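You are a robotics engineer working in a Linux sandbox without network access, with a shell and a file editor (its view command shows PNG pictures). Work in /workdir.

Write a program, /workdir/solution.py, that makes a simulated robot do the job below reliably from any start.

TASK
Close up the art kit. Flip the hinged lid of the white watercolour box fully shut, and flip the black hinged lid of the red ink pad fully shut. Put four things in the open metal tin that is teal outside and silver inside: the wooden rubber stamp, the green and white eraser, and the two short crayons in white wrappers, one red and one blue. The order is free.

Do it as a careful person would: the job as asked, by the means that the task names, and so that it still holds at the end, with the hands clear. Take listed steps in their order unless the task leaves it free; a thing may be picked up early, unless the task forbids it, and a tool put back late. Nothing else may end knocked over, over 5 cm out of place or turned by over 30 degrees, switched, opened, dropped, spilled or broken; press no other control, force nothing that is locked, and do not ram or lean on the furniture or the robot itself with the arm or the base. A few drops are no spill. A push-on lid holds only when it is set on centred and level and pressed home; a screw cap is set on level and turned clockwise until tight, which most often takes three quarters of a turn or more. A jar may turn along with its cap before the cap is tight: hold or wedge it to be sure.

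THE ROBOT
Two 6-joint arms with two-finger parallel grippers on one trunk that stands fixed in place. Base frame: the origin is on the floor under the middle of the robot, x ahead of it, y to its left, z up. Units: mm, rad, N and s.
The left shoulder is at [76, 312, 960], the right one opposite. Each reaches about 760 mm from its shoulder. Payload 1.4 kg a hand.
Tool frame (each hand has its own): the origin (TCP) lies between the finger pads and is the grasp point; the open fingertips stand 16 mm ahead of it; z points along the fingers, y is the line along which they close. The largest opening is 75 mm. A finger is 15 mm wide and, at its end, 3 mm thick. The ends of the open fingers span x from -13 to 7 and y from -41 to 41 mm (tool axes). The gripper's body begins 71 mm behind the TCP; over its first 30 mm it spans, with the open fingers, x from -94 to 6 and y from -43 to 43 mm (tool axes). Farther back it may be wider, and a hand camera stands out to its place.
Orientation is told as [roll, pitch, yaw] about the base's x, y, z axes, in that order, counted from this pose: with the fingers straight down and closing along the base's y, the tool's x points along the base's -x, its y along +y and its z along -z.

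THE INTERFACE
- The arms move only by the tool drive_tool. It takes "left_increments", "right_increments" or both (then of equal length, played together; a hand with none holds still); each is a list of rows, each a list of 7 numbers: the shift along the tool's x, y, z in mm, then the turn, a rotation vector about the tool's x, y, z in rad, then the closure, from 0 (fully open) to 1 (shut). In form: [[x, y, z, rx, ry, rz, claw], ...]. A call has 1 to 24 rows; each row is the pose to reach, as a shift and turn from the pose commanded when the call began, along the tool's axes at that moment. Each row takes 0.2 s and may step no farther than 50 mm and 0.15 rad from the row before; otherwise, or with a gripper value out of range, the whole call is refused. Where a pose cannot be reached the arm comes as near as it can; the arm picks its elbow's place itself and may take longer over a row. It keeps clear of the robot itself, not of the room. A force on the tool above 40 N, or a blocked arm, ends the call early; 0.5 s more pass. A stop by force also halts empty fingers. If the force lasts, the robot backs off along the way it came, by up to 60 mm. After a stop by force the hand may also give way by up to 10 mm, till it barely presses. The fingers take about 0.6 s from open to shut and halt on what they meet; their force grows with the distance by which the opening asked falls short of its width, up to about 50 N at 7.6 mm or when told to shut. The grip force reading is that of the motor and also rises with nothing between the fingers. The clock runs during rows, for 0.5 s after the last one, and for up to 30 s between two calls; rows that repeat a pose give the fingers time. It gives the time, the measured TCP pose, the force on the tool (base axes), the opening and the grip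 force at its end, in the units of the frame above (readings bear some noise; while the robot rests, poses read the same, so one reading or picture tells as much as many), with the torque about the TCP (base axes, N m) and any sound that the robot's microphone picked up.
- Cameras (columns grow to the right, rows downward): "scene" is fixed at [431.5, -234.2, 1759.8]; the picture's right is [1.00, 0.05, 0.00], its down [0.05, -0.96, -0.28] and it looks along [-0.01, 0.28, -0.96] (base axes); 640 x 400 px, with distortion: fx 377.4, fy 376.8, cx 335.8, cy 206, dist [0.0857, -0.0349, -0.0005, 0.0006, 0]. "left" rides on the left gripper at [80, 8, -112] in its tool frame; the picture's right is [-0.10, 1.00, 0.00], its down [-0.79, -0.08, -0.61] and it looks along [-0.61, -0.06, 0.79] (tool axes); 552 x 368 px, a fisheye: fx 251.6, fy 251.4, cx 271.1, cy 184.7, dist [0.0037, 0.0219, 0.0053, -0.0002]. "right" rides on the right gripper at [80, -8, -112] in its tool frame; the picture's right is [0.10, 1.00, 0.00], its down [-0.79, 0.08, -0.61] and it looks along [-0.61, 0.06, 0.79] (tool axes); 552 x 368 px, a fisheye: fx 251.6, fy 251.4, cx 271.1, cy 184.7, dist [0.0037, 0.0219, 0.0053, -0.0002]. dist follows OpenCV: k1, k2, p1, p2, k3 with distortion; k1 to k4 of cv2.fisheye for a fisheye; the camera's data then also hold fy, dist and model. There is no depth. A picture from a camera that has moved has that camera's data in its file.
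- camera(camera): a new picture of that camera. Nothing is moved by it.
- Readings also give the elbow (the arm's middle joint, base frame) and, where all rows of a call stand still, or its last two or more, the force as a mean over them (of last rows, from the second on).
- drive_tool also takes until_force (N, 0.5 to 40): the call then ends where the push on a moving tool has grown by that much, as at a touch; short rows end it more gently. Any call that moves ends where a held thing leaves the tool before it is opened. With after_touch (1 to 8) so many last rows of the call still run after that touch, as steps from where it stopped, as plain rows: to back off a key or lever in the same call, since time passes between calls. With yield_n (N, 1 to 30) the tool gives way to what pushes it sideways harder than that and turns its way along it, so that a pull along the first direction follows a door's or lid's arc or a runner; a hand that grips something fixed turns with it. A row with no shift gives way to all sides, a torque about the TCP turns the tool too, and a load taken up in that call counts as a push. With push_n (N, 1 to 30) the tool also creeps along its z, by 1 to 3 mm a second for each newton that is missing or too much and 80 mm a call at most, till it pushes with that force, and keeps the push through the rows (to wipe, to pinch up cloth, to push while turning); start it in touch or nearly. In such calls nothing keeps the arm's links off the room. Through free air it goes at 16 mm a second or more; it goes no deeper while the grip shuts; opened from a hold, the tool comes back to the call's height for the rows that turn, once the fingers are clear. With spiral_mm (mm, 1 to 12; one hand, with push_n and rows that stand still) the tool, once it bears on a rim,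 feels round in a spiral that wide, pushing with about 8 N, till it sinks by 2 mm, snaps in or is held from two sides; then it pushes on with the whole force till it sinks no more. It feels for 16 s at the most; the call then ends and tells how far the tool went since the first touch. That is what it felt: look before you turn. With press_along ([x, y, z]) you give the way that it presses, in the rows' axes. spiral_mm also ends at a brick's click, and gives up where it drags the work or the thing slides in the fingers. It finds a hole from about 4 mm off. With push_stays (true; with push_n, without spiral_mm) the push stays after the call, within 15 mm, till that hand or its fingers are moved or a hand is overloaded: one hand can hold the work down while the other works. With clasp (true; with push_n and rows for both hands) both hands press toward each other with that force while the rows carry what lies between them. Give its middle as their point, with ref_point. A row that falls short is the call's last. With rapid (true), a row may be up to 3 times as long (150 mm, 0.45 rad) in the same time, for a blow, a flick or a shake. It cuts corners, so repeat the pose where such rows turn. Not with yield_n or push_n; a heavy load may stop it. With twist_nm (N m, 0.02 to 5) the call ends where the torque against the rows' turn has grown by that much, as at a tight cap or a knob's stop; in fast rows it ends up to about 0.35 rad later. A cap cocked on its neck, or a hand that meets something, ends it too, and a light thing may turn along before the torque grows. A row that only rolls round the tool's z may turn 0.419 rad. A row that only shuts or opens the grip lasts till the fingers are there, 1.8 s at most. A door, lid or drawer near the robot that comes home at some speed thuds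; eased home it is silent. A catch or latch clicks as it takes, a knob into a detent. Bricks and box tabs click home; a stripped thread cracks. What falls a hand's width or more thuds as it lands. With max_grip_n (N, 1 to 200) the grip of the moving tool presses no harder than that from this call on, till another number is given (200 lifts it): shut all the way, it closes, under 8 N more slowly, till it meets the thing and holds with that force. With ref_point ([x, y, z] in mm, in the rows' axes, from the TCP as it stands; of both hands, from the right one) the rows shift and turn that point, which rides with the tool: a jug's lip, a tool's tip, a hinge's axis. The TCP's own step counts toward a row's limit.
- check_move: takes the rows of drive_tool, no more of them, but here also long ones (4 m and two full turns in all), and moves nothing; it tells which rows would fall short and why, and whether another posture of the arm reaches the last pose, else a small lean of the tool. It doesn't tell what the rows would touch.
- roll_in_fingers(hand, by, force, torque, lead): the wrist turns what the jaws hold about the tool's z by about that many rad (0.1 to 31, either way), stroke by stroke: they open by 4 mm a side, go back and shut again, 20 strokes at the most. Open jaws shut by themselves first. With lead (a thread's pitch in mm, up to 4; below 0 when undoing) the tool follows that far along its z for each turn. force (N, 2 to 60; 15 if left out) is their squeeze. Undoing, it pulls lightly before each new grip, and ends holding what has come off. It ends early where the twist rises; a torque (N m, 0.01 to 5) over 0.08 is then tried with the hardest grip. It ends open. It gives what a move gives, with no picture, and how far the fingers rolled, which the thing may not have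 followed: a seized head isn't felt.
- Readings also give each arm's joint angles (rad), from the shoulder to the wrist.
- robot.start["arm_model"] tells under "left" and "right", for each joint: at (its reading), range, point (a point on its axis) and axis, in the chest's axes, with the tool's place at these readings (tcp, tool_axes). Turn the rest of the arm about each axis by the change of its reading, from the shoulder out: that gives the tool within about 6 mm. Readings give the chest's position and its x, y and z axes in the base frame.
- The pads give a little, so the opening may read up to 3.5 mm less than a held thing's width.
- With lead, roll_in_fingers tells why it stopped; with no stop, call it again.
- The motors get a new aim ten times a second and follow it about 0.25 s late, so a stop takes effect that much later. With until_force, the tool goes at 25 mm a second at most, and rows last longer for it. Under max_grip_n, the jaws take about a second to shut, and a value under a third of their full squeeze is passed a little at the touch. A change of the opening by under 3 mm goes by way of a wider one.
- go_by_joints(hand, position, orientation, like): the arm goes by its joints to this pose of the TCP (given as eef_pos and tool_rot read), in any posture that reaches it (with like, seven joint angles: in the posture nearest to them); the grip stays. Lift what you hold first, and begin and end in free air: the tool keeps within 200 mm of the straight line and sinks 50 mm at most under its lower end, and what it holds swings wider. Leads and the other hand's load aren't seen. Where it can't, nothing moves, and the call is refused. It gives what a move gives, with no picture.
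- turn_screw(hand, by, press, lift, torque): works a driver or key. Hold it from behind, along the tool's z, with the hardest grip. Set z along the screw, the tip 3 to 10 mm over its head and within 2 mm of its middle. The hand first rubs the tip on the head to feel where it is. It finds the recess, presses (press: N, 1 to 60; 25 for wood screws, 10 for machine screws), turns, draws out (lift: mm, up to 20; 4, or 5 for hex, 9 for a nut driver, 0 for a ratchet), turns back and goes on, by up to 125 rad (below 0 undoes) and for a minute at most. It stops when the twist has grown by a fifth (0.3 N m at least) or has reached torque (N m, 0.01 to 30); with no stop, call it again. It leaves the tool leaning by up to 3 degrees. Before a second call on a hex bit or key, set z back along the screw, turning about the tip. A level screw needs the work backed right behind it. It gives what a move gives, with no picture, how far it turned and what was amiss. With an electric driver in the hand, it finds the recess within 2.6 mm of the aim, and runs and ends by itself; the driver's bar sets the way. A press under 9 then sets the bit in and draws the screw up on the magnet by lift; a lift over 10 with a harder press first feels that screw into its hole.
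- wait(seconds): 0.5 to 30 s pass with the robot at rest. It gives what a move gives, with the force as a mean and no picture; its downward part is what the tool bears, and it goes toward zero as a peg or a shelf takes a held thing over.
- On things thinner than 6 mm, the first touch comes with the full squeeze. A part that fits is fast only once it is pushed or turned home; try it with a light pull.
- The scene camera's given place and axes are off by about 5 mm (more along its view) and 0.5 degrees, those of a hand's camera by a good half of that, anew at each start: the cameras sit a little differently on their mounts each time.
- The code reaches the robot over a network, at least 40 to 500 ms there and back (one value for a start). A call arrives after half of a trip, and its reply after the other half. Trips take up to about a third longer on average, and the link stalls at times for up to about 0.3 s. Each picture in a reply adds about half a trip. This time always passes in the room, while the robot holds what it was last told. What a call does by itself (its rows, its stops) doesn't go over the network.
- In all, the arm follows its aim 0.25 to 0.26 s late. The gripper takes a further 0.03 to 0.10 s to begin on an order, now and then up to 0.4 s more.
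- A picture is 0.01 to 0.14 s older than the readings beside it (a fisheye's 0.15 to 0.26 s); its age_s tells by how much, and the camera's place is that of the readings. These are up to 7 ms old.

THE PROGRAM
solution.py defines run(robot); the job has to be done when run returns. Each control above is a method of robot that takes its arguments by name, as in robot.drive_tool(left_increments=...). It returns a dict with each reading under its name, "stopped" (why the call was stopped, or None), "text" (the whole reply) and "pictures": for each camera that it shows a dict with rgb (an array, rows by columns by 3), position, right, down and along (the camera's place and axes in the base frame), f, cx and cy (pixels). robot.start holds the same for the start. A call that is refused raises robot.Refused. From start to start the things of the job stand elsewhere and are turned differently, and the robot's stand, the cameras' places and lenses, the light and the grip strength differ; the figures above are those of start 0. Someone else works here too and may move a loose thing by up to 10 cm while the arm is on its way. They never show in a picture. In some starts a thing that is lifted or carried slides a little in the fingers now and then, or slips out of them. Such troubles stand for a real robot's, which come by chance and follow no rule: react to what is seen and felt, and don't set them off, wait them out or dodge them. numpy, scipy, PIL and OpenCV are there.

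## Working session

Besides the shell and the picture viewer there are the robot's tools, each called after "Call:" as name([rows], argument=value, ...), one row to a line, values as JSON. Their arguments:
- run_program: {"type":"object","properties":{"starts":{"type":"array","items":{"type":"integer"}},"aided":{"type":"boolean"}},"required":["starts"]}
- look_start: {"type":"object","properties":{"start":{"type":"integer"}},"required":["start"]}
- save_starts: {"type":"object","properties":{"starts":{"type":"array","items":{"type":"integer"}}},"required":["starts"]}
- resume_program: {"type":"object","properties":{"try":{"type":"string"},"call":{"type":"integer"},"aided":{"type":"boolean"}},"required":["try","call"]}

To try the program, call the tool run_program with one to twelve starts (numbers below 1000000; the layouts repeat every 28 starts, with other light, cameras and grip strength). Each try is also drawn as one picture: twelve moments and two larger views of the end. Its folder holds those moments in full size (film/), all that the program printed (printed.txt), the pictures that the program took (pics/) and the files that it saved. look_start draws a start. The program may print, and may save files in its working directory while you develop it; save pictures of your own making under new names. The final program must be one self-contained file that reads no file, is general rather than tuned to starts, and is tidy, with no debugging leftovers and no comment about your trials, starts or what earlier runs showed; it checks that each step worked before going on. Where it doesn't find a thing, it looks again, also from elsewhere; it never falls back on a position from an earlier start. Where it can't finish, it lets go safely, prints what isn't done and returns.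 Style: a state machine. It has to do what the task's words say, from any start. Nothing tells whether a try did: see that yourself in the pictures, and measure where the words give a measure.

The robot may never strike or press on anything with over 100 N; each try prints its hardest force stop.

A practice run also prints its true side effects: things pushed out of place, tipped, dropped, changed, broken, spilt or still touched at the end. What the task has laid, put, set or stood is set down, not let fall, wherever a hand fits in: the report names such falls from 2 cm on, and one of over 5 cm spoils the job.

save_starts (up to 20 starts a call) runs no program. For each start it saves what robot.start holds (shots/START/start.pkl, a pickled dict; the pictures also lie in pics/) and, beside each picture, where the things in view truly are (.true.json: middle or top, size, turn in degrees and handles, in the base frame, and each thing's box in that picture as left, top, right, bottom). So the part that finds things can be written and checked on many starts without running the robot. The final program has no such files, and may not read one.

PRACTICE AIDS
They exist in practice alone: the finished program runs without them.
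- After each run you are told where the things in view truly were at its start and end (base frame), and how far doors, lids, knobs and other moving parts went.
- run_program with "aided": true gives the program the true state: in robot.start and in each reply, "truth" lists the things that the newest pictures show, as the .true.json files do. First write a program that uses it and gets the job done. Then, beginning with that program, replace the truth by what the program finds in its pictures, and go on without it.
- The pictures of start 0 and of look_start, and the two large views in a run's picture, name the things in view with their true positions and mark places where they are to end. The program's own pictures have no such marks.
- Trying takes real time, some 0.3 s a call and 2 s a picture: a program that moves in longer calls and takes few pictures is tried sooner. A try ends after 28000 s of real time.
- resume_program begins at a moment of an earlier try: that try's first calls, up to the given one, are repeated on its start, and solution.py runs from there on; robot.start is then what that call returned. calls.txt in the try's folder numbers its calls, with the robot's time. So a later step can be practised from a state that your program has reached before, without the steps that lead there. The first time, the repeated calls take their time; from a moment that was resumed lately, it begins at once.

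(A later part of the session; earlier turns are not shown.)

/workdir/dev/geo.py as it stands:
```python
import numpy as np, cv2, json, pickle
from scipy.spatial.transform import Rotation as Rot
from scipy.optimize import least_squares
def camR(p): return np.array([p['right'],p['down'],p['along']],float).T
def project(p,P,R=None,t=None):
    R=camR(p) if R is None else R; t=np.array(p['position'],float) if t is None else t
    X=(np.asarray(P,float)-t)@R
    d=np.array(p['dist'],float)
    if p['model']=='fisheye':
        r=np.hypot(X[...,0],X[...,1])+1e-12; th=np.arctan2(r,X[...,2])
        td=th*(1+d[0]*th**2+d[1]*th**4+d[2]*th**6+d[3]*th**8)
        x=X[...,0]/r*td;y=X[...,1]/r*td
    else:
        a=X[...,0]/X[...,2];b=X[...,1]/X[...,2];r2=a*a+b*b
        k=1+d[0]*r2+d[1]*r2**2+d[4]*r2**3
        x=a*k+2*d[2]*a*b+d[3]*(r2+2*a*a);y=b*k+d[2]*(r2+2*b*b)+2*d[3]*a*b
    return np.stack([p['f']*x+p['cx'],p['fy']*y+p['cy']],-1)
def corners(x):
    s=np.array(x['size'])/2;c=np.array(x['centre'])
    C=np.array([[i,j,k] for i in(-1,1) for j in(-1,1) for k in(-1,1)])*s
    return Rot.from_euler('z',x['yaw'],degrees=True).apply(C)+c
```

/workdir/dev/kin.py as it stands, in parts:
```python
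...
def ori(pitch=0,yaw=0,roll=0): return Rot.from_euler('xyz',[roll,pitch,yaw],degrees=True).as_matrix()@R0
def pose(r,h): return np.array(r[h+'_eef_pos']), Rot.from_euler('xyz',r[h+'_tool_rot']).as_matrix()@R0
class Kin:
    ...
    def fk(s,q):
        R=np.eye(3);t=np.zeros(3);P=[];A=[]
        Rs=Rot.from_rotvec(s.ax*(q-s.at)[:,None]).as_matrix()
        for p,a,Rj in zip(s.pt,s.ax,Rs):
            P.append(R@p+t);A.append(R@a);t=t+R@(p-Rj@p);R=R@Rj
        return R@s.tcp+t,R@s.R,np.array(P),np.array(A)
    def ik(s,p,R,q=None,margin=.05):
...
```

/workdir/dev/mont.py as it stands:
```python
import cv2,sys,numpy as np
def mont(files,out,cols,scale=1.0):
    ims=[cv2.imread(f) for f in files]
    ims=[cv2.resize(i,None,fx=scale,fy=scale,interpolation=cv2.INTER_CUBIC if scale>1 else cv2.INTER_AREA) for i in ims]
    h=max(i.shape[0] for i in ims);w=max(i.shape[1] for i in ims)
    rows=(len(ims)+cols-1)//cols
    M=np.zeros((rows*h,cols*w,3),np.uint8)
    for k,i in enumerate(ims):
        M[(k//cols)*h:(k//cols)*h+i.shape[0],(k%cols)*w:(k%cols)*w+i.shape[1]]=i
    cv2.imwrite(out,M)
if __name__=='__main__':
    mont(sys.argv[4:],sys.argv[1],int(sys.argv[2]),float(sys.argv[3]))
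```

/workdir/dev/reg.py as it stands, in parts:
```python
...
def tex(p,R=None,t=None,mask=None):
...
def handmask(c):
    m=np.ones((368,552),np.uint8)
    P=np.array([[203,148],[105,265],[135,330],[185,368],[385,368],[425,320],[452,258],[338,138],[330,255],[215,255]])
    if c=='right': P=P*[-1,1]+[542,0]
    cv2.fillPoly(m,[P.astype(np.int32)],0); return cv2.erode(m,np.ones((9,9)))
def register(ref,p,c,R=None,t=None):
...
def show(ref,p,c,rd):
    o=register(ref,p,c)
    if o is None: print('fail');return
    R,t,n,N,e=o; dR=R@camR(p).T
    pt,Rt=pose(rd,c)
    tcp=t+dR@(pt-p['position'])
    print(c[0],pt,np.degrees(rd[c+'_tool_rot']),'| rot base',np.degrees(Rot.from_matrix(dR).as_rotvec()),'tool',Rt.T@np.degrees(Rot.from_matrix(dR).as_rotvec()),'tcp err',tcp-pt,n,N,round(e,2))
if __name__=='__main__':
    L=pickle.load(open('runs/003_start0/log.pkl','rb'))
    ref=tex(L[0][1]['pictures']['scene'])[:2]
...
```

View /workdir/dev/m1.png

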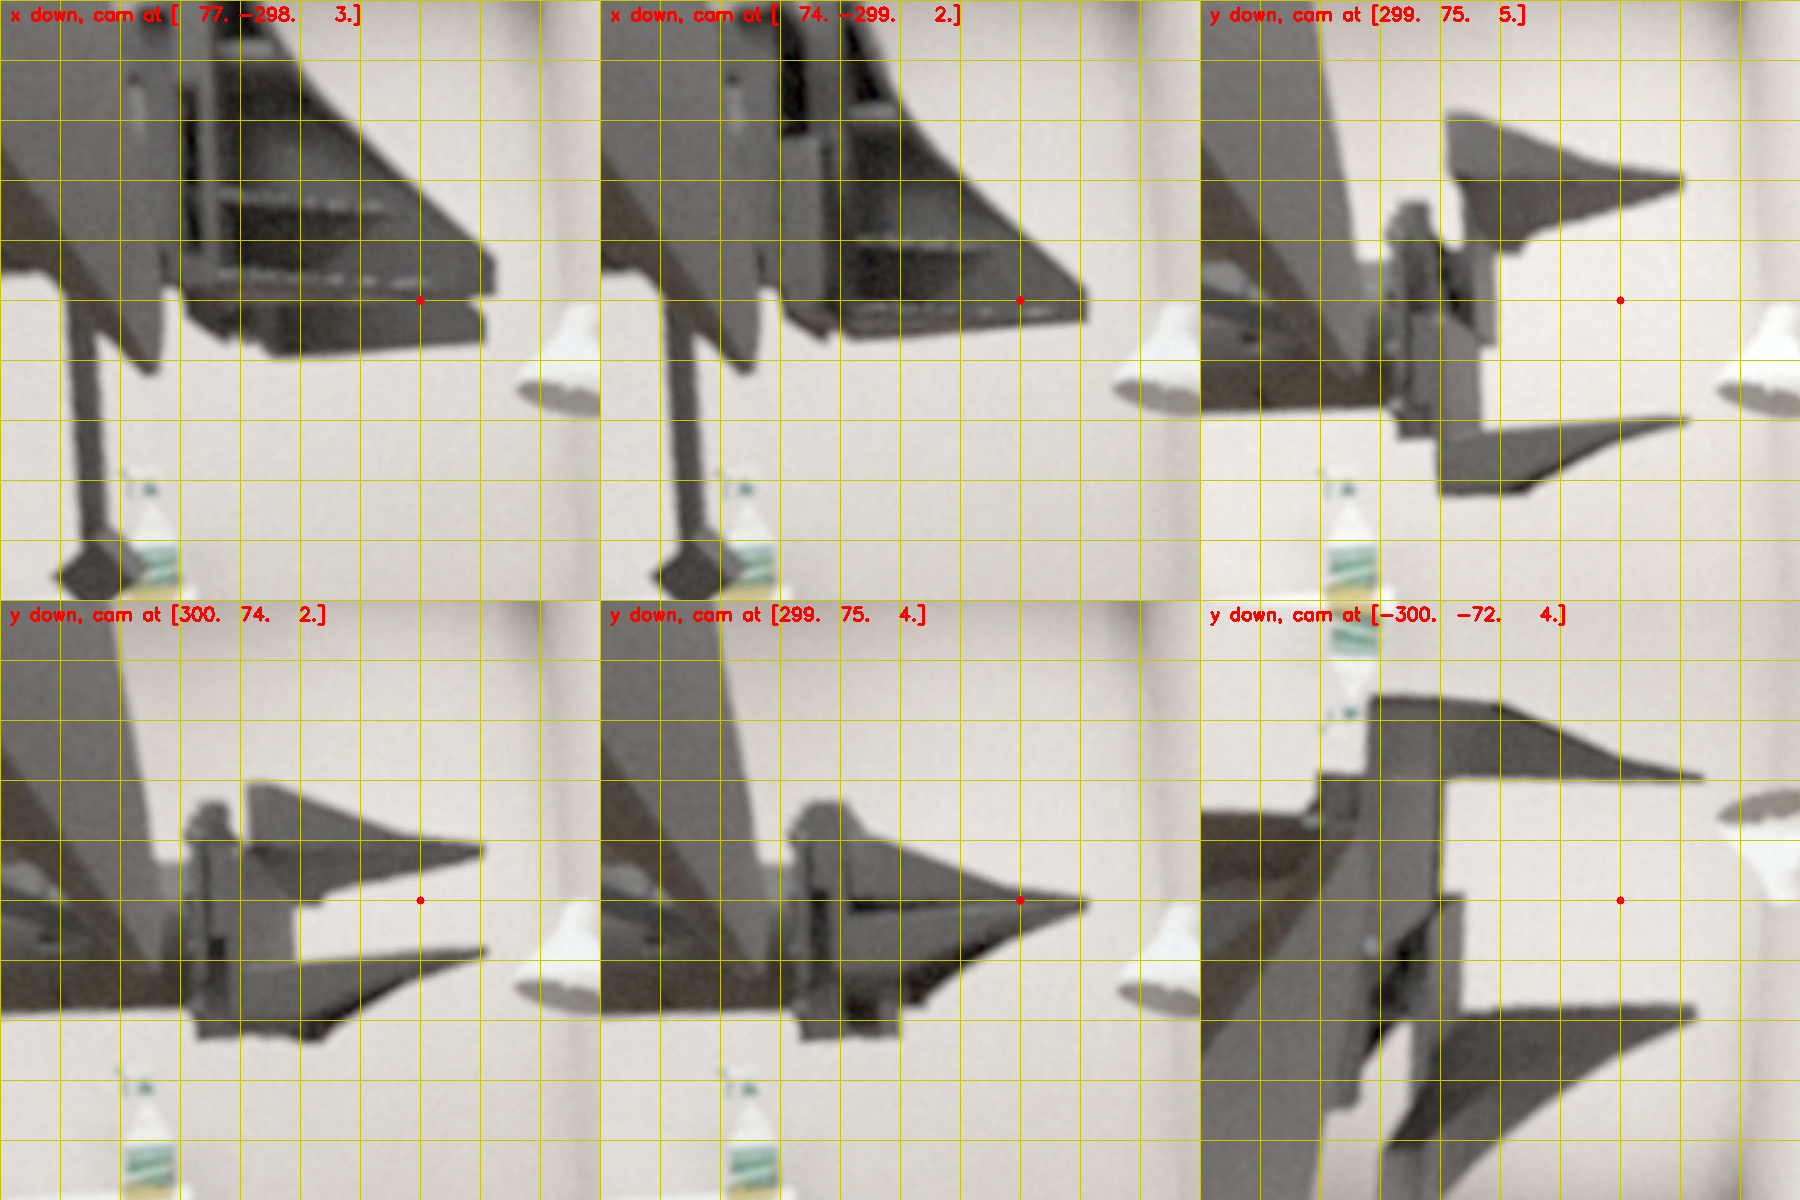

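View /workdir/dev/m2.png

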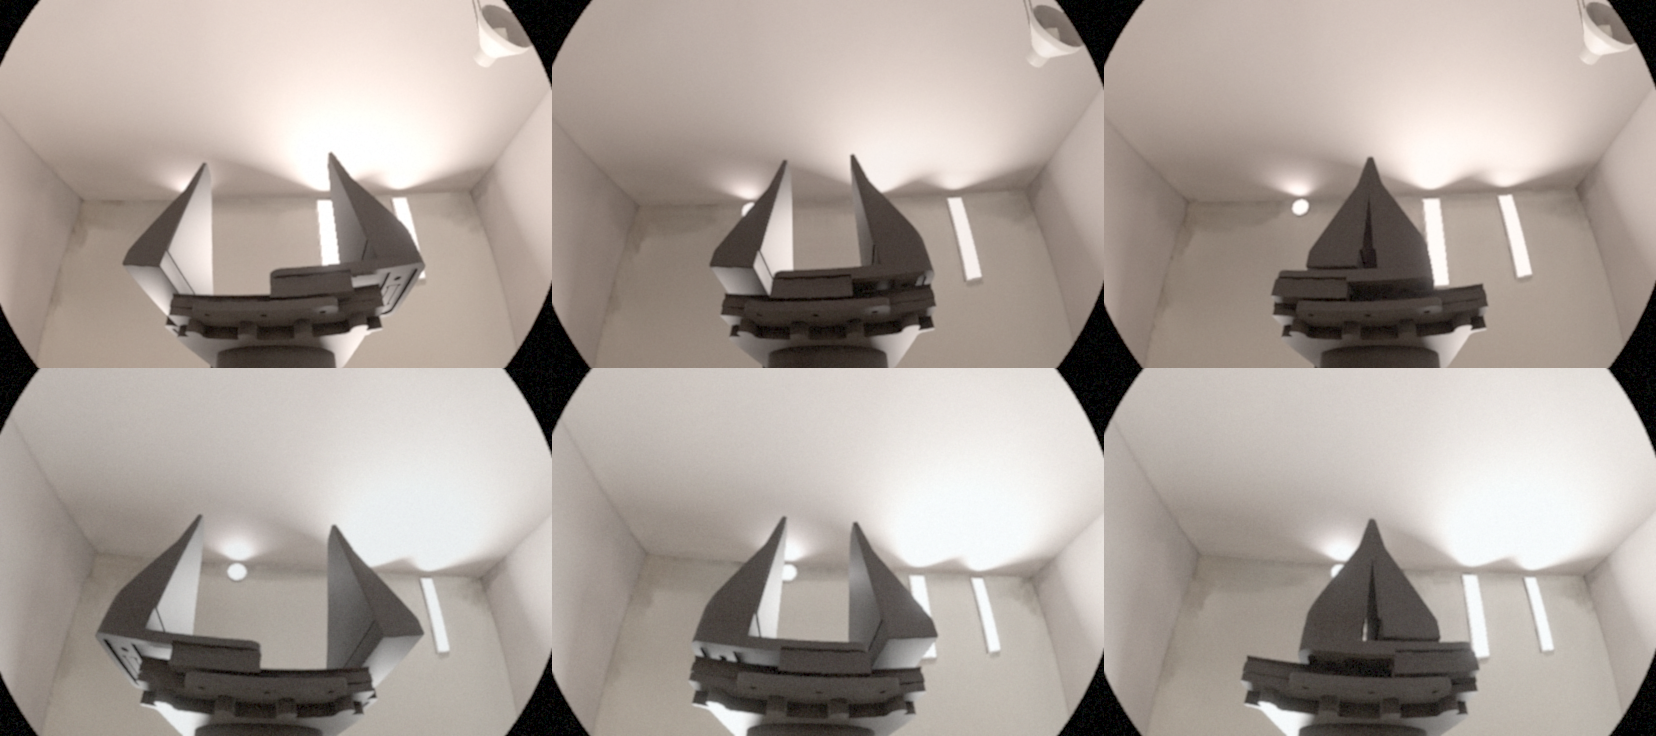

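```bash
cd /workdir; cat dev/kin.py > solution.py; cat >> solution.py <<'E'
import pickle
def run(robot):
    rng=np.random.default_rng(1);log=[]
    r=robot.start;cmd={h:pose(r,h) for h in('left','right')};K={h:Kin(r,h) for h in cmd}
    def go(T,claw=0):
        n=1;D={}
        for h,(p,R) in T.items():
            p0,R0_=cmd[h];D[h]=(R0_.T@(p-p0),Rot.from_matrix(R0_.T@R).as_rotvec())
            n=max(n,int(max(np.linalg.norm(D[h][0])/35,np.linalg.norm(D[h][1])/.12))+1)
        r=robot.drive_tool(**{h+'_increments':[[*(d*(i+1)/n),*(w*(i+1)/n),claw] for i in range(n)] for h,(d,w) in D.items()})
        r.pop('truth',None)
        cmd.update(T);log.append((dict(T),r))
    for k in range(10):
        T={}
        for h,s in(('left',1),('right',-1)):
            while 1:
                p=np.array([rng.uniform(350,620),s*rng.uniform(170,450),rng.uniform(890,910)]);R=ori(rng.uniform(-30,-5),rng.uniform(-70,70))
                if all(K[h].ik(p+d,R,margin=.1)[1]<1 for d in([25,0,35],[0,0,-35])): break
            T[h]=(p,R)
        go(T)
        for d in ([0,0,30],[0,0,-10],[0,0,-30],[4,0,-30],[4,4,-30],[-4,-4,-25],[20,0,0]):
            go({h:(p+d,R) for h,(p,R) in T.items()})
    pickle.dump((robot.start,log),open('log.pkl','wb'))
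E
```

```text
(no output)
```

Call:
run_program(starts=[1,4], aided=true)

```text
start 1: the program ran to its end; ended at 93 s after 80 calls; force stops 0; side effects: none; picture: runs/006_start1/film.png
truly, at the start (base frame, mm): paint box lid middle [579.0, 220.0, 792.0], turned to 95.0 degrees (shut 0.0, open 180.0); ink pad lid middle [580.0, -308.0, 793.0], turned to 100.1 degrees (shut 0.0, open 180.0); rubber stamp middle [392.0, 260.0, 784.0], turned -31.0 degrees; tin top [469.0, -30.0, 754.0], turned 105.0 degrees; eraser middle [487.0, -252.0, 756.0], turned 95.0 degrees; crayon middle [498.0, 401.0, 754.0], turned -68.0 degrees; crayon middle [397.0, -371.0, 754.0], turned -110.0 degrees; pencil tin middle [469.0, -30.0, 778.0], turned 105.0 degrees; ink pad middle [580.0, -356.0, 756.0], turned 0.0 degrees; box of watercolours middle [536.0, 220.0, 756.0], turned -90.0 degrees; tangerine pencil middle [676.0, -346.0, 754.0], turned -88.0 degrees; mulberry pencil middle [666.0, -22.0, 754.0], turned -91.0 degrees; magenta pencil middle [702.0, -338.0, 754.0], turned -91.0 degrees; fuchsia pencil middle [686.0, -6.0, 754.0], turned -89.0 degrees
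truly, at the end (base frame, mm): paint box lid middle [579.0, 220.0, 792.0], turned to 95.0 degrees (shut 0.0, open 180.0); ink pad lid middle [580.0, -308.0, 793.0], turned to 100.1 degrees (shut 0.0, open 180.0); rubber stamp middle [392.0, 260.0, 784.0], turned -31.0 degrees; tin top [469.0, -30.0, 754.0], turned 105.0 degrees; eraser middle [487.0, -252.0, 756.0], turned 95.0 degrees; crayon middle [498.0, 401.0, 754.0], turned -68.0 degrees; crayon middle [397.0, -371.0, 754.0], turned -110.0 degrees; pencil tin middle [469.0, -30.0, 778.0], turned 105.0 degrees; ink pad middle [580.0, -356.0, 756.0], turned 0.0 degrees; box of watercolours middle [536.0, 220.0, 756.0], turned -90.0 degrees; tangerine pencil middle [676.0, -346.0, 754.0], turned -88.0 degrees; mulberry pencil middle [666.0, -22.0, 754.0], turned -91.0 degrees; magenta pencil middle [702.0, -338.0, 754.0], turned -91.0 degrees; fuchsia pencil middle [686.0, -6.0, 754.0], turned -89.0 degrees; rose pink pencil middle [728.0, -330.0, 754.0], turned -87.0 degrees; carmine pencil middle [707.0, -20.0, 754.0], turned -92.0 degrees
truly, parts that move: paint box lid turns from 0 (shut) to 180 (open) degrees: 95 at the start, 95 to 95 on the way, 95 at the end; ink pad lid turns from 0 (shut) to 180 (open) degrees: 100.1 at the start, 100.1 to 100.1 on the way, 100.1 at the end

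start 4: the program ran to its end; ended at 82 s after 80 calls; force stops 0; side effects: none; picture: runs/006_start4/film.png
truly, at the start (base frame, mm): paint box lid middle [529.0, 220.0, 792.0], turned to 95.0 degrees (shut 0.0, open 180.0); ink pad lid middle [530.0, -308.0, 793.0], turned to 100.1 degrees (shut 0.0, open 180.0); rubber stamp middle [360.0, 140.0, 784.0], turned -94.0 degrees; tin top [470.0, -22.0, 754.0], turned -175.0 degrees; eraser middle [367.0, -380.0, 756.0], turned 28.0 degrees; crayon middle [357.0, 244.0, 754.0], turned -167.0 degrees; crayon middle [475.0, -221.0, 754.0], turned 100.0 degrees; pencil tin middle [470.0, -22.0, 778.0], turned -175.0 degrees; ink pad middle [530.0, -356.0, 756.0], turned 0.0 degrees; box of watercolours middle [486.0, 220.0, 756.0], turned -90.0 degrees; tangerine pencil middle [626.0, -346.0, 754.0], turned -88.0 degrees; mulberry pencil middle [616.0, -22.0, 754.0], turned -91.0 degrees; magenta pencil middle [652.0, -338.0, 754.0], turned -91.0 degrees; fuchsia pencil middle [636.0, -6.0, 754.0], turned -89.0 degrees; rose pink pencil middle [678.0, -330.0, 754.0], turned -87.0 degrees; carmine pencil middle [657.0, -20.0, 754.0], turned -92.0 degrees
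truly, at the end (base frame, mm): paint box lid middle [529.0, 220.0, 792.0], turned to 95.0 degrees (shut 0.0, open 180.0); ink pad lid middle [530.0, -308.0, 793.0], turned to 100.1 degrees (shut 0.0, open 180.0); rubber stamp middle [360.0, 140.0, 784.0], turned -94.0 degrees; tin top [470.0, -22.0, 754.0], turned -175.0 degrees; eraser middle [367.0, -380.0, 756.0], turned 28.0 degrees; crayon middle [357.0, 244.0, 754.0], turned -167.0 degrees; crayon middle [475.0, -221.0, 754.0], turned 100.0 degrees; ink pad middle [530.0, -356.0, 756.0], turned 0.0 degrees; pencil tin middle [470.0, -22.0, 778.0], turned -175.0 degrees; box of watercolours middle [486.0, 220.0, 756.0], turned -90.0 degrees; tangerine pencil middle [626.0, -346.0, 754.0], turned -88.0 degrees; mulberry pencil middle [616.0, -22.0, 754.0], turned -91.0 degrees; magenta pencil middle [652.0, -338.0, 754.0], turned -91.0 degrees; rose pink pencil middle [678.0, -330.0, 754.0], turned -87.0 degrees; fuchsia pencil middle [636.0, -6.0, 754.0], turned -89.0 degrees; carmine pencil middle [657.0, -20.0, 754.0], turned -92.0 degrees
truly, parts that move: paint box lid turns from 0 (shut) to 180 (open) degrees: 95 at the start, 95 to 95 on the way, 95 at the end; ink pad lid turns from 0 (shut) to 180 (open) degrees: 100.1 at the start, 100.1 to 100.1 on the way, 100.1 at the end
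```

```bash
cd /workdir; cat > dev/t7.py <<'E'
import sys; sys.path.insert(0,'dev')
from kin import *; import pickle
np.set_printoptions(precision=1,suppress=True,linewidth=200)
for run in ('006_start1','006_start4'):
  st,log=pickle.load(open(f'runs/{run}/log.pkl','rb'))
  for h in('left','right'):
    K=Kin(st,h);qp=K.at.copy();E=[];D=[];PE=[];TT=[]
    for T,r in log:
        qm=np.array(r[h+'_joint angles'])[K.k]
        q,e=K.ik(*pose(r,h),qm,margin=-.1);qc,e2=K.ik(*T[h],q,margin=-.1)
        for _ in range(2):
            t,Rt,P,A=K.fk(qc);ee=np.r_[T[h][0]-t,200*Rot.from_matrix(T[h][1]@Rt.T).as_rotvec()];J=np.r_[np.cross(A,t-P).T,200*A.T];qc=qc+np.linalg.solve(J,ee)
        E.append(qc-q);D.append(q-qp);qp=q;PE.append(pose(r,h)[0]-T[h][0])
        J=np.r_[np.cross(A,t-P).T/1000,A.T];TT.append(J.T@np.r_[r[h+'_ft_force'],r[h+'_ft_torque']])
    E=np.array(E)*1000;D=np.array(D)*1000;PE=np.array(PE);TT=np.array(TT)
    print(run,h,'pos err mean',PE.mean(0),'std',PE.std(0))
    for j in range(6):
        up=D[:,j]>6;dn=D[:,j]<-6
        print('  j',j,'up %.1f+-%.1f (%d)  down %.1f+-%.1f (%d)  kp %.0f'%(E[up,j].mean(),E[up,j].std(),up.sum(),E[dn,j].mean(),E[dn,j].std(),dn.sum(),np.polyfit(E[:,j]/1000,TT[:,j],1)[0]))
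    if h=='right' and run=='006_start4':
        for k in range(24): print(D[k],E[k],PE[k])
E
python3 dev/t7.py
```

```text
006_start1 left pos err mean [0.2 0.6 1.1] std [2.1 1.6 4.2]
  j 0 up 4.6+-2.4 (18)  down -1.0+-4.1 (12)  kp -28
  j 1 up 8.9+-6.9 (43)  down -12.2+-6.2 (20)  kp 15
  j 2 up 7.9+-6.7 (35)  down -7.4+-12.1 (34)  kp -76
  j 3 up 5.6+-6.9 (26)  down -3.7+-4.2 (28)  kp 29
  j 4 up 6.8+-2.2 (3)  down -5.0+-2.5 (7)  kp 3
  j 5 up 5.6+-2.7 (12)  down -4.8+-2.5 (13)  kp -9
006_start1 right pos err mean [-0.6 -0.2  0.8] std [1.7 1.5 4.3]
  j 0 up 3.1+-1.4 (11)  down -2.8+-2.7 (15)  kp -30
  j 1 up 13.8+-5.3 (40)  down -10.6+-6.7 (20)  kp 9
  j 2 up 1.6+-6.2 (37)  down -14.5+-7.7 (32)  kp -118
  j 3 up 9.1+-6.0 (26)  down -1.4+-5.9 (27)  kp 74
  j 4 up 6.3+-3.7 (5)  down -5.7+-3.5 (5)  kp 3
  j 5 up 3.4+-3.0 (9)  down -5.4+-2.7 (14)  kp -16
006_start4 left pos err mean [-0.7  0.4  1.4] std [1.9 1.4 4.3]
  j 0 up 3.7+-2.1 (15)  down -3.9+-2.6 (12)  kp -35
  j 1 up 13.0+-5.1 (42)  down -9.2+-7.2 (19)  kp 9
  j 2 up 4.5+-4.6 (34)  down -9.6+-6.0 (35)  kp -142
  j 3 up 3.9+-4.8 (23)  down -4.1+-4.9 (29)  kp 20
  j 4 up 4.0+-1.5 (3)  down -5.6+-3.0 (7)  kp 4
  j 5 up 5.4+-2.4 (11)  down -6.7+-3.1 (13)  kp -13
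006_start4 right pos err mean [-0.9 -0.3  0.7] std [1.8 1.4 4.6]
  j 0 up 3.8+-1.7 (12)  down -3.0+-2.0 (15)  kp -28
  j 1 up 13.9+-4.0 (39)  down -10.8+-7.3 (20)  kp 10
  j 2 up -0.4+-5.5 (36)  down -13.2+-5.0 (33)  kp -148
  j 3 up 8.3+-4.7 (27)  down -1.6+-4.6 (26)  kp 62
  j 4 up 7.1+-2.7 (5)  down -8.0+-1.2 (4)  kp -1
  j 5 up 4.2+-2.3 (11)  down -3.4+-2.4 (15)  kp -16
[ -24.9  178.2   11.8 -478.2  308.7  498.3] [ -4.1  16.1 -16.2   0.4   8.3   4.4] [-4.4  1.8  1.6]
[ -3.6  -3.4 -81.3 100.7   0.8   1.6] [ -0.4  -1.8 -25.   11.    7.6   2.7] [-4.5  0.1 -7.7]
[   1.4    9.9   94.6 -134.2   -0.7    2. ] [-1.8 19.3 -2.9 -2.4  8.3  0.8] [-0.6  2.   6.6]
[  1.4  24.7  50.6 -68.3   0.8   1.7] [-3.2 17.9 -5.4 -5.6  7.5 -0.9] [-1.8  2.1  5.2]
[ -2.5  18.5 -10.   -0.   -1.9  -1.4] [ -3.4  13.2 -16.2   0.7   8.6  -2.2] [-4.3  1.8  0.6]
[ 4.1  2.2 -4.6 -1.6  1.9  4.3] [  2.   15.6 -19.1   8.1   9.5   3.1] [-2.9 -0.2  1.1]
[ -5.6 -16.7  24.6   1.6   0.   -4.9] [ -6.2 -10.7   0.9   0.5   5.5  -5.9] [-1.   3.3 -4.4]
[  -9.1   33.3 -186.9  128.1   -0.8   -5.3] [ -3.   20.5 -12.7   6.5   4.5  -6.5] [-1.1  2.   5.1]
[ -36.8  168.  -294.9  246.7 -315.1 -844.6] [ -2.8  15.  -13.    7.7  -9.7  -5.9] [-0.6 -0.3  3. ]
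[   1.1   -1.1 -120.5  125.5    0.2    0. ] [-3.9 14.8 -9.5  0.4 -9.9 -6. ] [-1.7 -0.1  3.8]
[  -2.2    3.7  140.3 -151.3   -0.4   -1.1] [-1.7 16.4  0.3 -3.6 -9.5 -4.8] [ 0.4 -0.5  6.8]
[  2.  14.  61. -73.   0.   0.] [-3.7 14.9 -1.6 -2.1 -9.5 -4.8] [0.5 0.  5.8]
[ -2.9  16.6 -11.4   3.2  -0.1  -2. ] [ -2.8  15.3 -19.1   6.5  -9.8  -4.8] [-2.4 -0.8  1.7]
[  5.3   4.2 -12.4   3.1   0.4   3.3] [  0.5  15.  -13.5   6.1  -8.6   0.3] [-0.6 -1.9  3. ]
[-8.4 -9.8 37.8 -2.3 -2.3 -8.3] [ -4.4 -20.4   5.1  -2.5  -8.7  -4.4] [-1.   0.4 -7.4]
[  -3.   66. -271.  169.    0.   -2.] [-4.2 18.4 -2.1  2.  -9.2 -5.1] [0.8 0.9 7.3]
[-312.2 -300.4  540.1 -335.3 -336.3 -758.9] [  0.8 -12.4   1.5   1.4  -8.1  -5.1] [-0.2 -1.6 -4.8]
[  0.9 -21.7 -71.5  98.4   0.8  -1.8] [ -0.1  -9.2 -20.6  15.1  -8.9  -3.3] [-2.4 -1.2 -9.4]
[  -0.7    3.5   95.5 -130.8   -0.6   -0.8] [ 0.7 14.6  5.1 -2.7 -8.3 -2.5] [ 1.6 -1.8  7.1]
[ -1.3  22.1  57.4 -72.8  -1.8   0.1] [ 2.  14.2 -2.1 -1.7 -6.5 -2.6] [-0.1 -1.9  4.9]
[ 1.8 16.2 -5.9  0.2  0.4  0.8] [  1.   12.5 -18.2   5.3  -6.6  -2.6] [-3.6 -1.2  0. ]
[ 6.6 -0.6 -0.2 -0.3  1.   5.4] [  4.2  11.1 -14.5   0.8  -4.7   1.9] [-3.5 -2.4  0.3]
[-16.1  -5.8   9.9   4.1  -4.4 -16.3] [ -1.2 -13.7   0.4  10.   -6.7  -3.5] [ 1.2 -0.7 -5.2]
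[   9.8   29.3 -185.7  130.2    2.5   10.5] [  4.2  21.8 -13.9   9.8  -4.7   1.3] [-0.5 -2.7  5.5]
```

```bash
cd /workdir; cat > dev/t8.py <<'E'
import sys; sys.path.insert(0,'dev')
from reg import *
L=pickle.load(open('runs/004_start0/log.pkl','rb'))
k=[i for i,(t,r) in enumerate(L) if 'scene' in r['pictures']][-1]
ref=tex(L[k][1]['pictures']['scene'])[:2]
for tag,r in L[k:]:
    if 'left_eef_pos' in r: rd=r
    if 'right' in r['pictures']: show(ref,r['pictures']['right'],'right',rd)
E
python3 dev/t8.py; python3 dev/mont.py dev/m1.png 2 1.3 runs/004_start0/pics/{036_scene,041_right,057_right,077_right}.png
```

```text
r [ 424.7 -400.1  820.9] [-0.1 -0.5  0.3] | rot base [-0.2  2.1 -1.4] tool [0.2 2.1 1.4] tcp err [ 5.4 10.6 -2.8] 53 108 1.63
r [ 419.2 -398.7  783. ] [ 0.2  0.4 -0.1] | rot base [-2.9  3.3 -2.8] tool [2.9 3.3 2.8] tcp err [0.5 7.2 9.7] 31 68 1.83
r [ 420.5 -399.7  773.6] [0.3 0.6 0. ] | rot base [-3.   3.3 -3.1] tool [2.9 3.3 3.1] tcp err [-1.1  6.6 10. ] 28 53 1.43
r [ 419.1 -400.1  818.7] [-0.2  0.2  0.2] | rot base [ 0.7  1.5 -0.6] tool [-0.7  1.5  0.6] tcp err [ 7.8 10.8 -8.1] 45 99 1.68
r [ 418.1 -399.   783.1] [ 0.   0.5 -0.2] | rot base [-2.3  3.  -2.9] tool [2.3 3.  2.9] tcp err [0.7 8.2 7. ] 29 63 1.88
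r [ 417.  -398.8  765.9] [ 0.2  0.8 -0.2] | rot base [-3.8  3.7 -3.5] tool [3.7 3.7 3.6] tcp err [-3.6  4.9 14. ] 22 42 1.46
r [ 418.6 -398.8  818.6] [0.  0.3 0.2] | rot base [ 0.4  2.1 -0.8] tool [-0.4  2.1  0.8] tcp err [ 8.2 11.  -7.5] 52 100 1.42
r [ 417.1 -399.7  781.9] [0.1 0.4 0. ] | rot base [-2.3  2.7 -2.7] tool [2.3 2.7 2.7] tcp err [0.1 8.1 7.8] 34 66 1.48
r [ 417.2 -399.   766.2] [0.1 0.1 0.1] | rot base [-3.4  3.6 -3.3] tool [3.4 3.6 3.3] tcp err [-3.   4.6 12.4] 22 43 1.47
r [ 498.5 -399.   815.1] [0.1 0.4 0.1] | rot base [-0.3  2.6 -1.5] tool [0.3 2.6 1.5] tcp err [ 4.8 10.1 -3.7] 60 130 1.59
r [ 495.8 -399.   781.3] [ 0.1  0.8 -0.2] | rot base [-1.9  1.2 -2. ] tool [1.9 1.2 2.1] tcp err [ 4.  11.  -0.5] 26 81 1.97
r [ 496.4 -399.8  775.9] [ 0.1  0.7 -0.3] | rot base [-1.9  0.1 -1.8] tool [1.9 0.1 1.9] tcp err [ 3.6 11.7  0.6] 30 75 1.85
```

View /workdir/dev/m1.png

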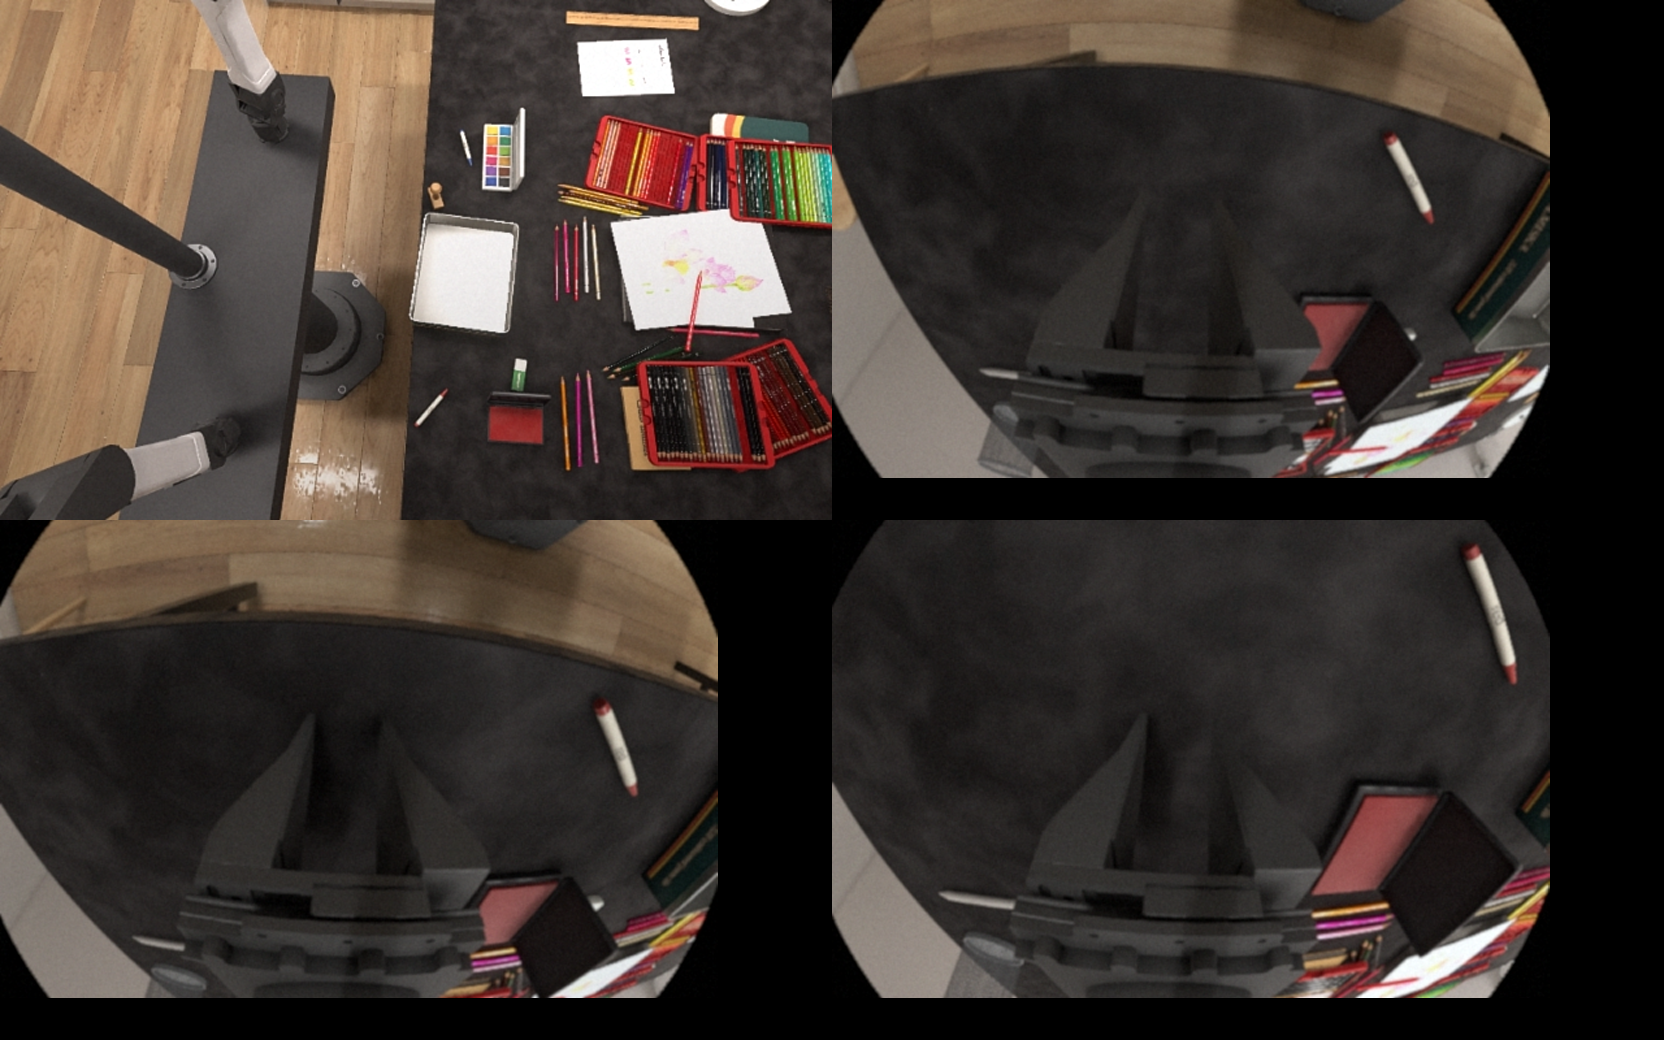

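```bash
cd /workdir; cat > dev/t9.py <<'E'
import sys; sys.path.insert(0,'dev')
from reg import *
L=pickle.load(open('runs/004_start0/log.pkl','rb'))
k=[i for i,(t,r) in enumerate(L) if 'scene' in r['pictures']][-1]
ref=tex(L[k][1]['pictures']['scene'])[:2];A,mA=ref
P=[r['pictures']['right'] for t,r in L[k:] if 'right' in r['pictures']]
L3=pickle.load(open('runs/003_start0/log.pkl','rb'))
Q=[r['pictures']['right'] for t,r in L3 if 'right' in r['pictures']]
vis=[]
for p in (Q[1],Q[8],P[0],P[9]):
    R,t,*_=register(ref,p,'right')
    B,mB,u=tex(p,R,t,handmask('right'));h=13;r=4;Z=3
    V=np.dstack([A,B,A]);V=cv2.resize(np.clip(128+V*127,0,255).astype(np.uint8),None,fx=Z,fy=Z)
    for i in range(h+r,len(xs)-h-r,9):
        for j in range(h+r,len(ys)-h-r,9):
            if mB[i-h:i+h+1,j-h:j+h+1].mean()<.6 or mA[i-h:i+h+1,j-h:j+h+1].mean()<.4: continue
            C=cv2.matchTemplate(A[i-h-r:i+h+r+1,j-h-r:j+h+r+1],B[i-h:i+h+1,j-h:j+h+1],cv2.TM_CCOEFF_NORMED)
            _,mx,_,(a,b)=cv2.minMaxLoc(C)
            if mx<.45 or min(a,b)==0 or max(a,b)==2*r: continue
            sub=lambda l,m,n:.5*(l-n)/(l-2*m+n-1e-9)
            d=np.array([a-r+sub(*C[b,a-1:a+2]),b-r+sub(*C[b-1:b+2,a])])
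            cv2.arrowedLine(V,(j*Z,i*Z),tuple((np.array([j,i])*Z+d*20).astype(int).tolist()),(0,0,255) if mx>.7 else (255,0,0),2)
    vis.append(V[130:800,250:1200])
cv2.imwrite('dev/m1.png',np.vstack([np.hstack(vis[:2]),np.hstack(vis[2:])]))
E
python3 dev/t9.py
```

```text
(no output)
```

View /workdir/dev/m1.png

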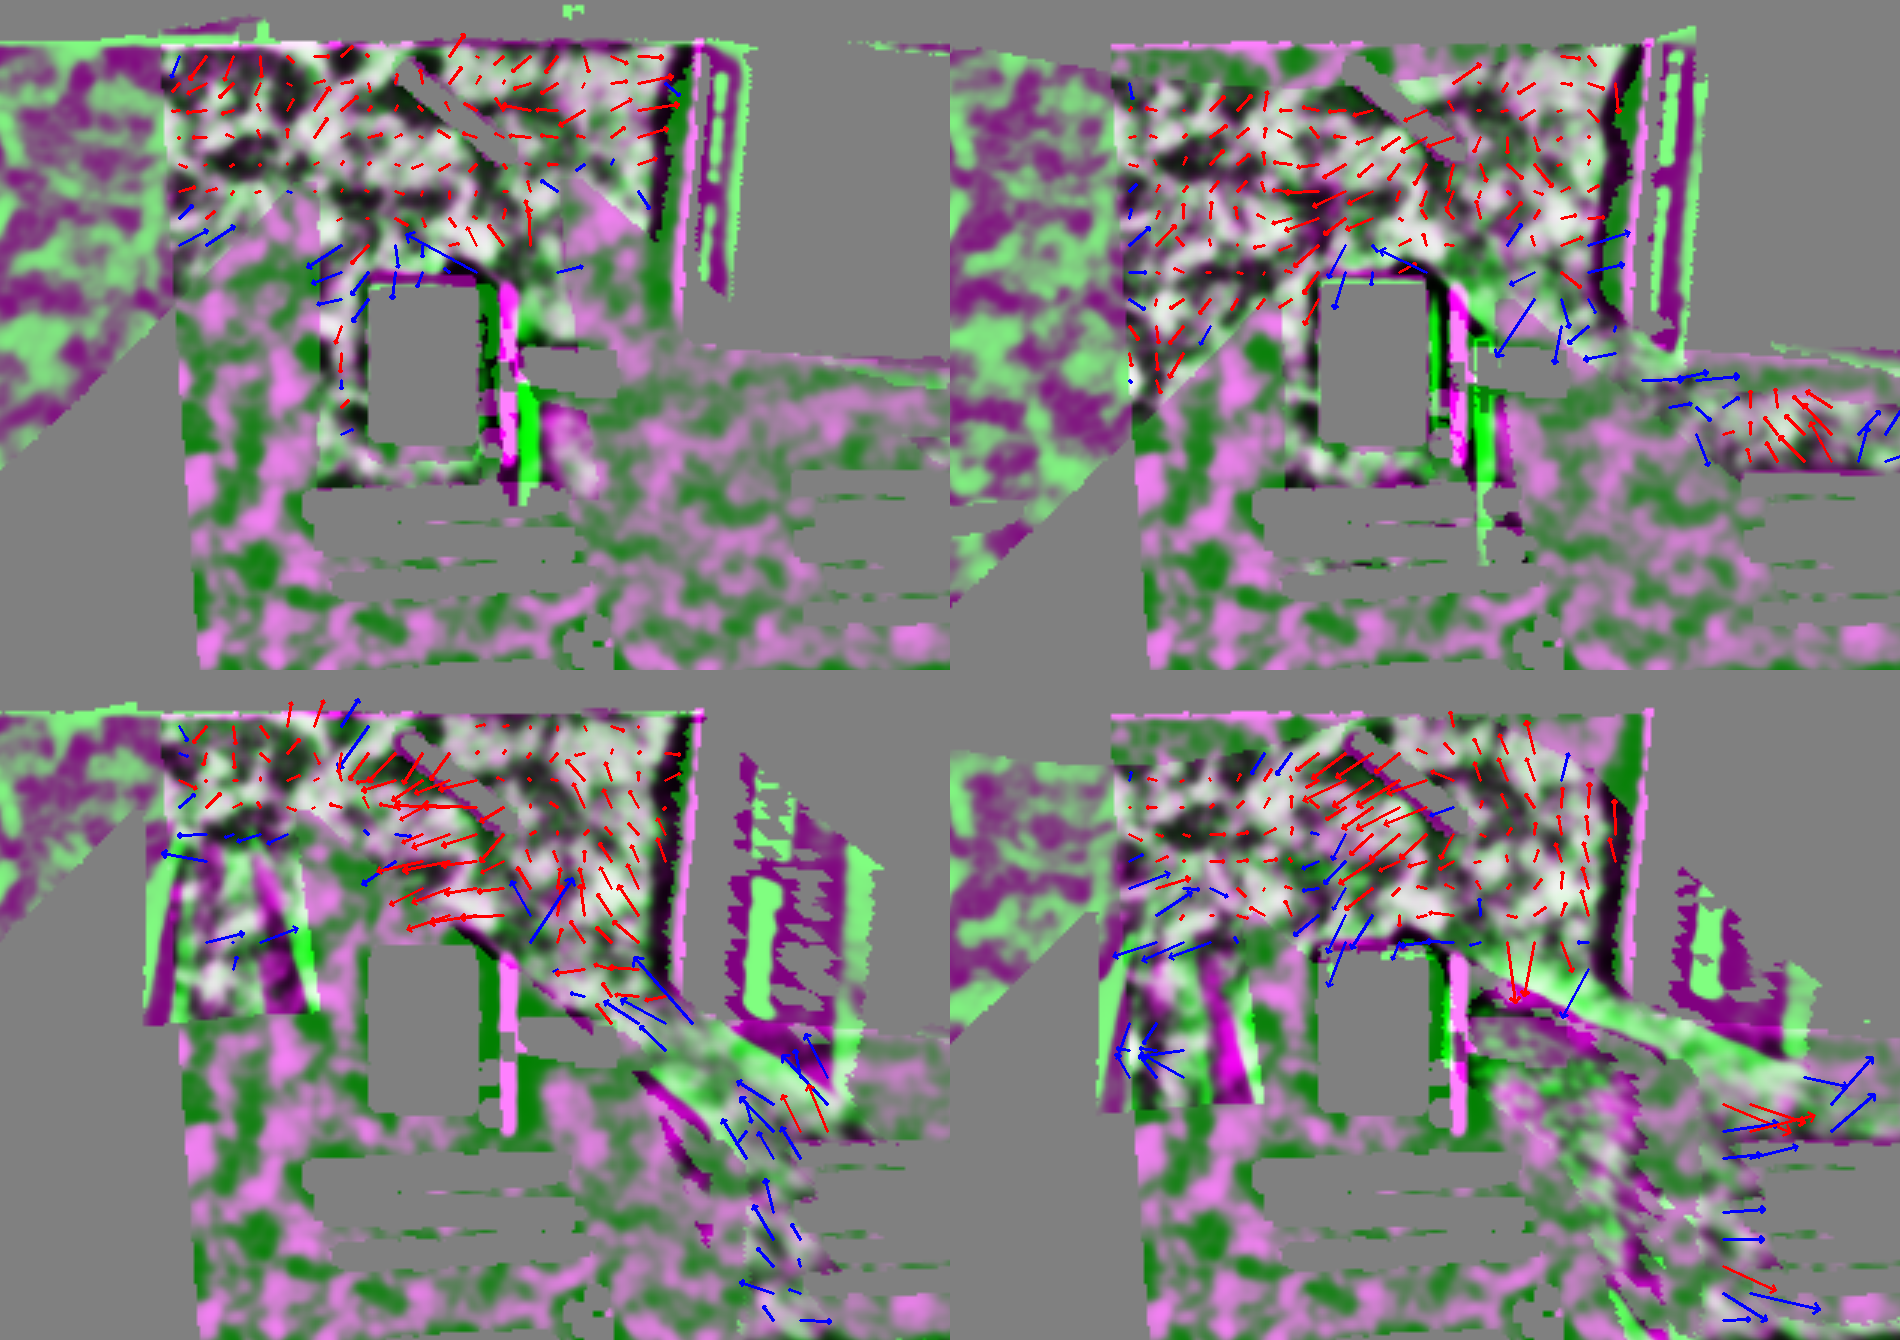

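```bash
cd /workdir; cat dev/kin.py > solution.py; cat >> solution.py <<'E'
import pickle
def run(robot):
    r=robot.start;cmd={h:pose(r,h) for h in('left','right')};log=[]
    def go(h,tip,R,claw=1,step=40,name=None):
        p=np.array(tip,float)-16*R[:,2]
        p0,R0_=cmd[h];d,w=R0_.T@(p-p0),Rot.from_matrix(R0_.T@R).as_rotvec()
        n=int(max(np.linalg.norm(d)/step,np.linalg.norm(w)/.12))+1
        r=robot.drive_tool(**{h+'_increments':[[*(d*(i+1)/n),*(w*(i+1)/n),claw] for i in range(n)]})
        cmd[h]=(p,R);log.append(r);pm,Rm=pose(r,h)
        T={t['name']:t for t in r['truth']}
        extra=[l for l in r['text'].split('\n') if not l.startswith(('left_','right_','chest','t:')) and 'allow' not in l]
        print(h,tip,np.round(pm+16*Rm[:,2],1),r[h+'_ft_force'],[(T[k].get('now'),T[k]['centre']) for k in (name or []) if k in T],extra)
    go('right',[200,-480,1000],ori(-10,-50))
    R=ori(-25,0);N=['paint box lid','box of watercolours']
    go('left',[450,350,900],R);go('left',[620,320,870],R);go('left',[620,320,800],R,name=N)
    for x in range(605,500,-8):
        go('left',[x,320,803],R,name=N)
        if x in(605,565,533,509): robot.camera(camera='left')
    go('left',[515,320,790],R,name=N)
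    for z in range(782,750,-4): go('left',[515,320,z],R,name=N)
    go('left',[515,320,850],R,name=N);go('left',[520,320,900],R,name=N);robot.camera(camera='left')
    go('left',[200,480,1000],ori(-10,50));robot.camera(camera='scene')
    R=ori(-20,0);N=['ink pad lid','ink pad']
    go('right',[450,-250,900],R);go('right',[580,-160,870],R);go('right',[580,-160,800],R,name=N);robot.camera(camera='right')
    for y in range(-176,-290,-8):
        go('right',[580,y,803],R,name=N)
        if y in(-216,-256): robot.camera(camera='right')
    go('right',[580,-278,790],R,name=N)
    for z in range(782,750,-4): go('right',[580,-278,z],R,name=N)
    go('right',[580,-278,850],R,name=N);go('right',[560,-258,900],R,name=N);robot.camera(camera='right')
    go('right',[200,-480,1000],ori(-10,-50));robot.camera(camera='scene')
    pickle.dump((robot.start,log),open('log.pkl','wb'))
E
```

```text
(no output)
```

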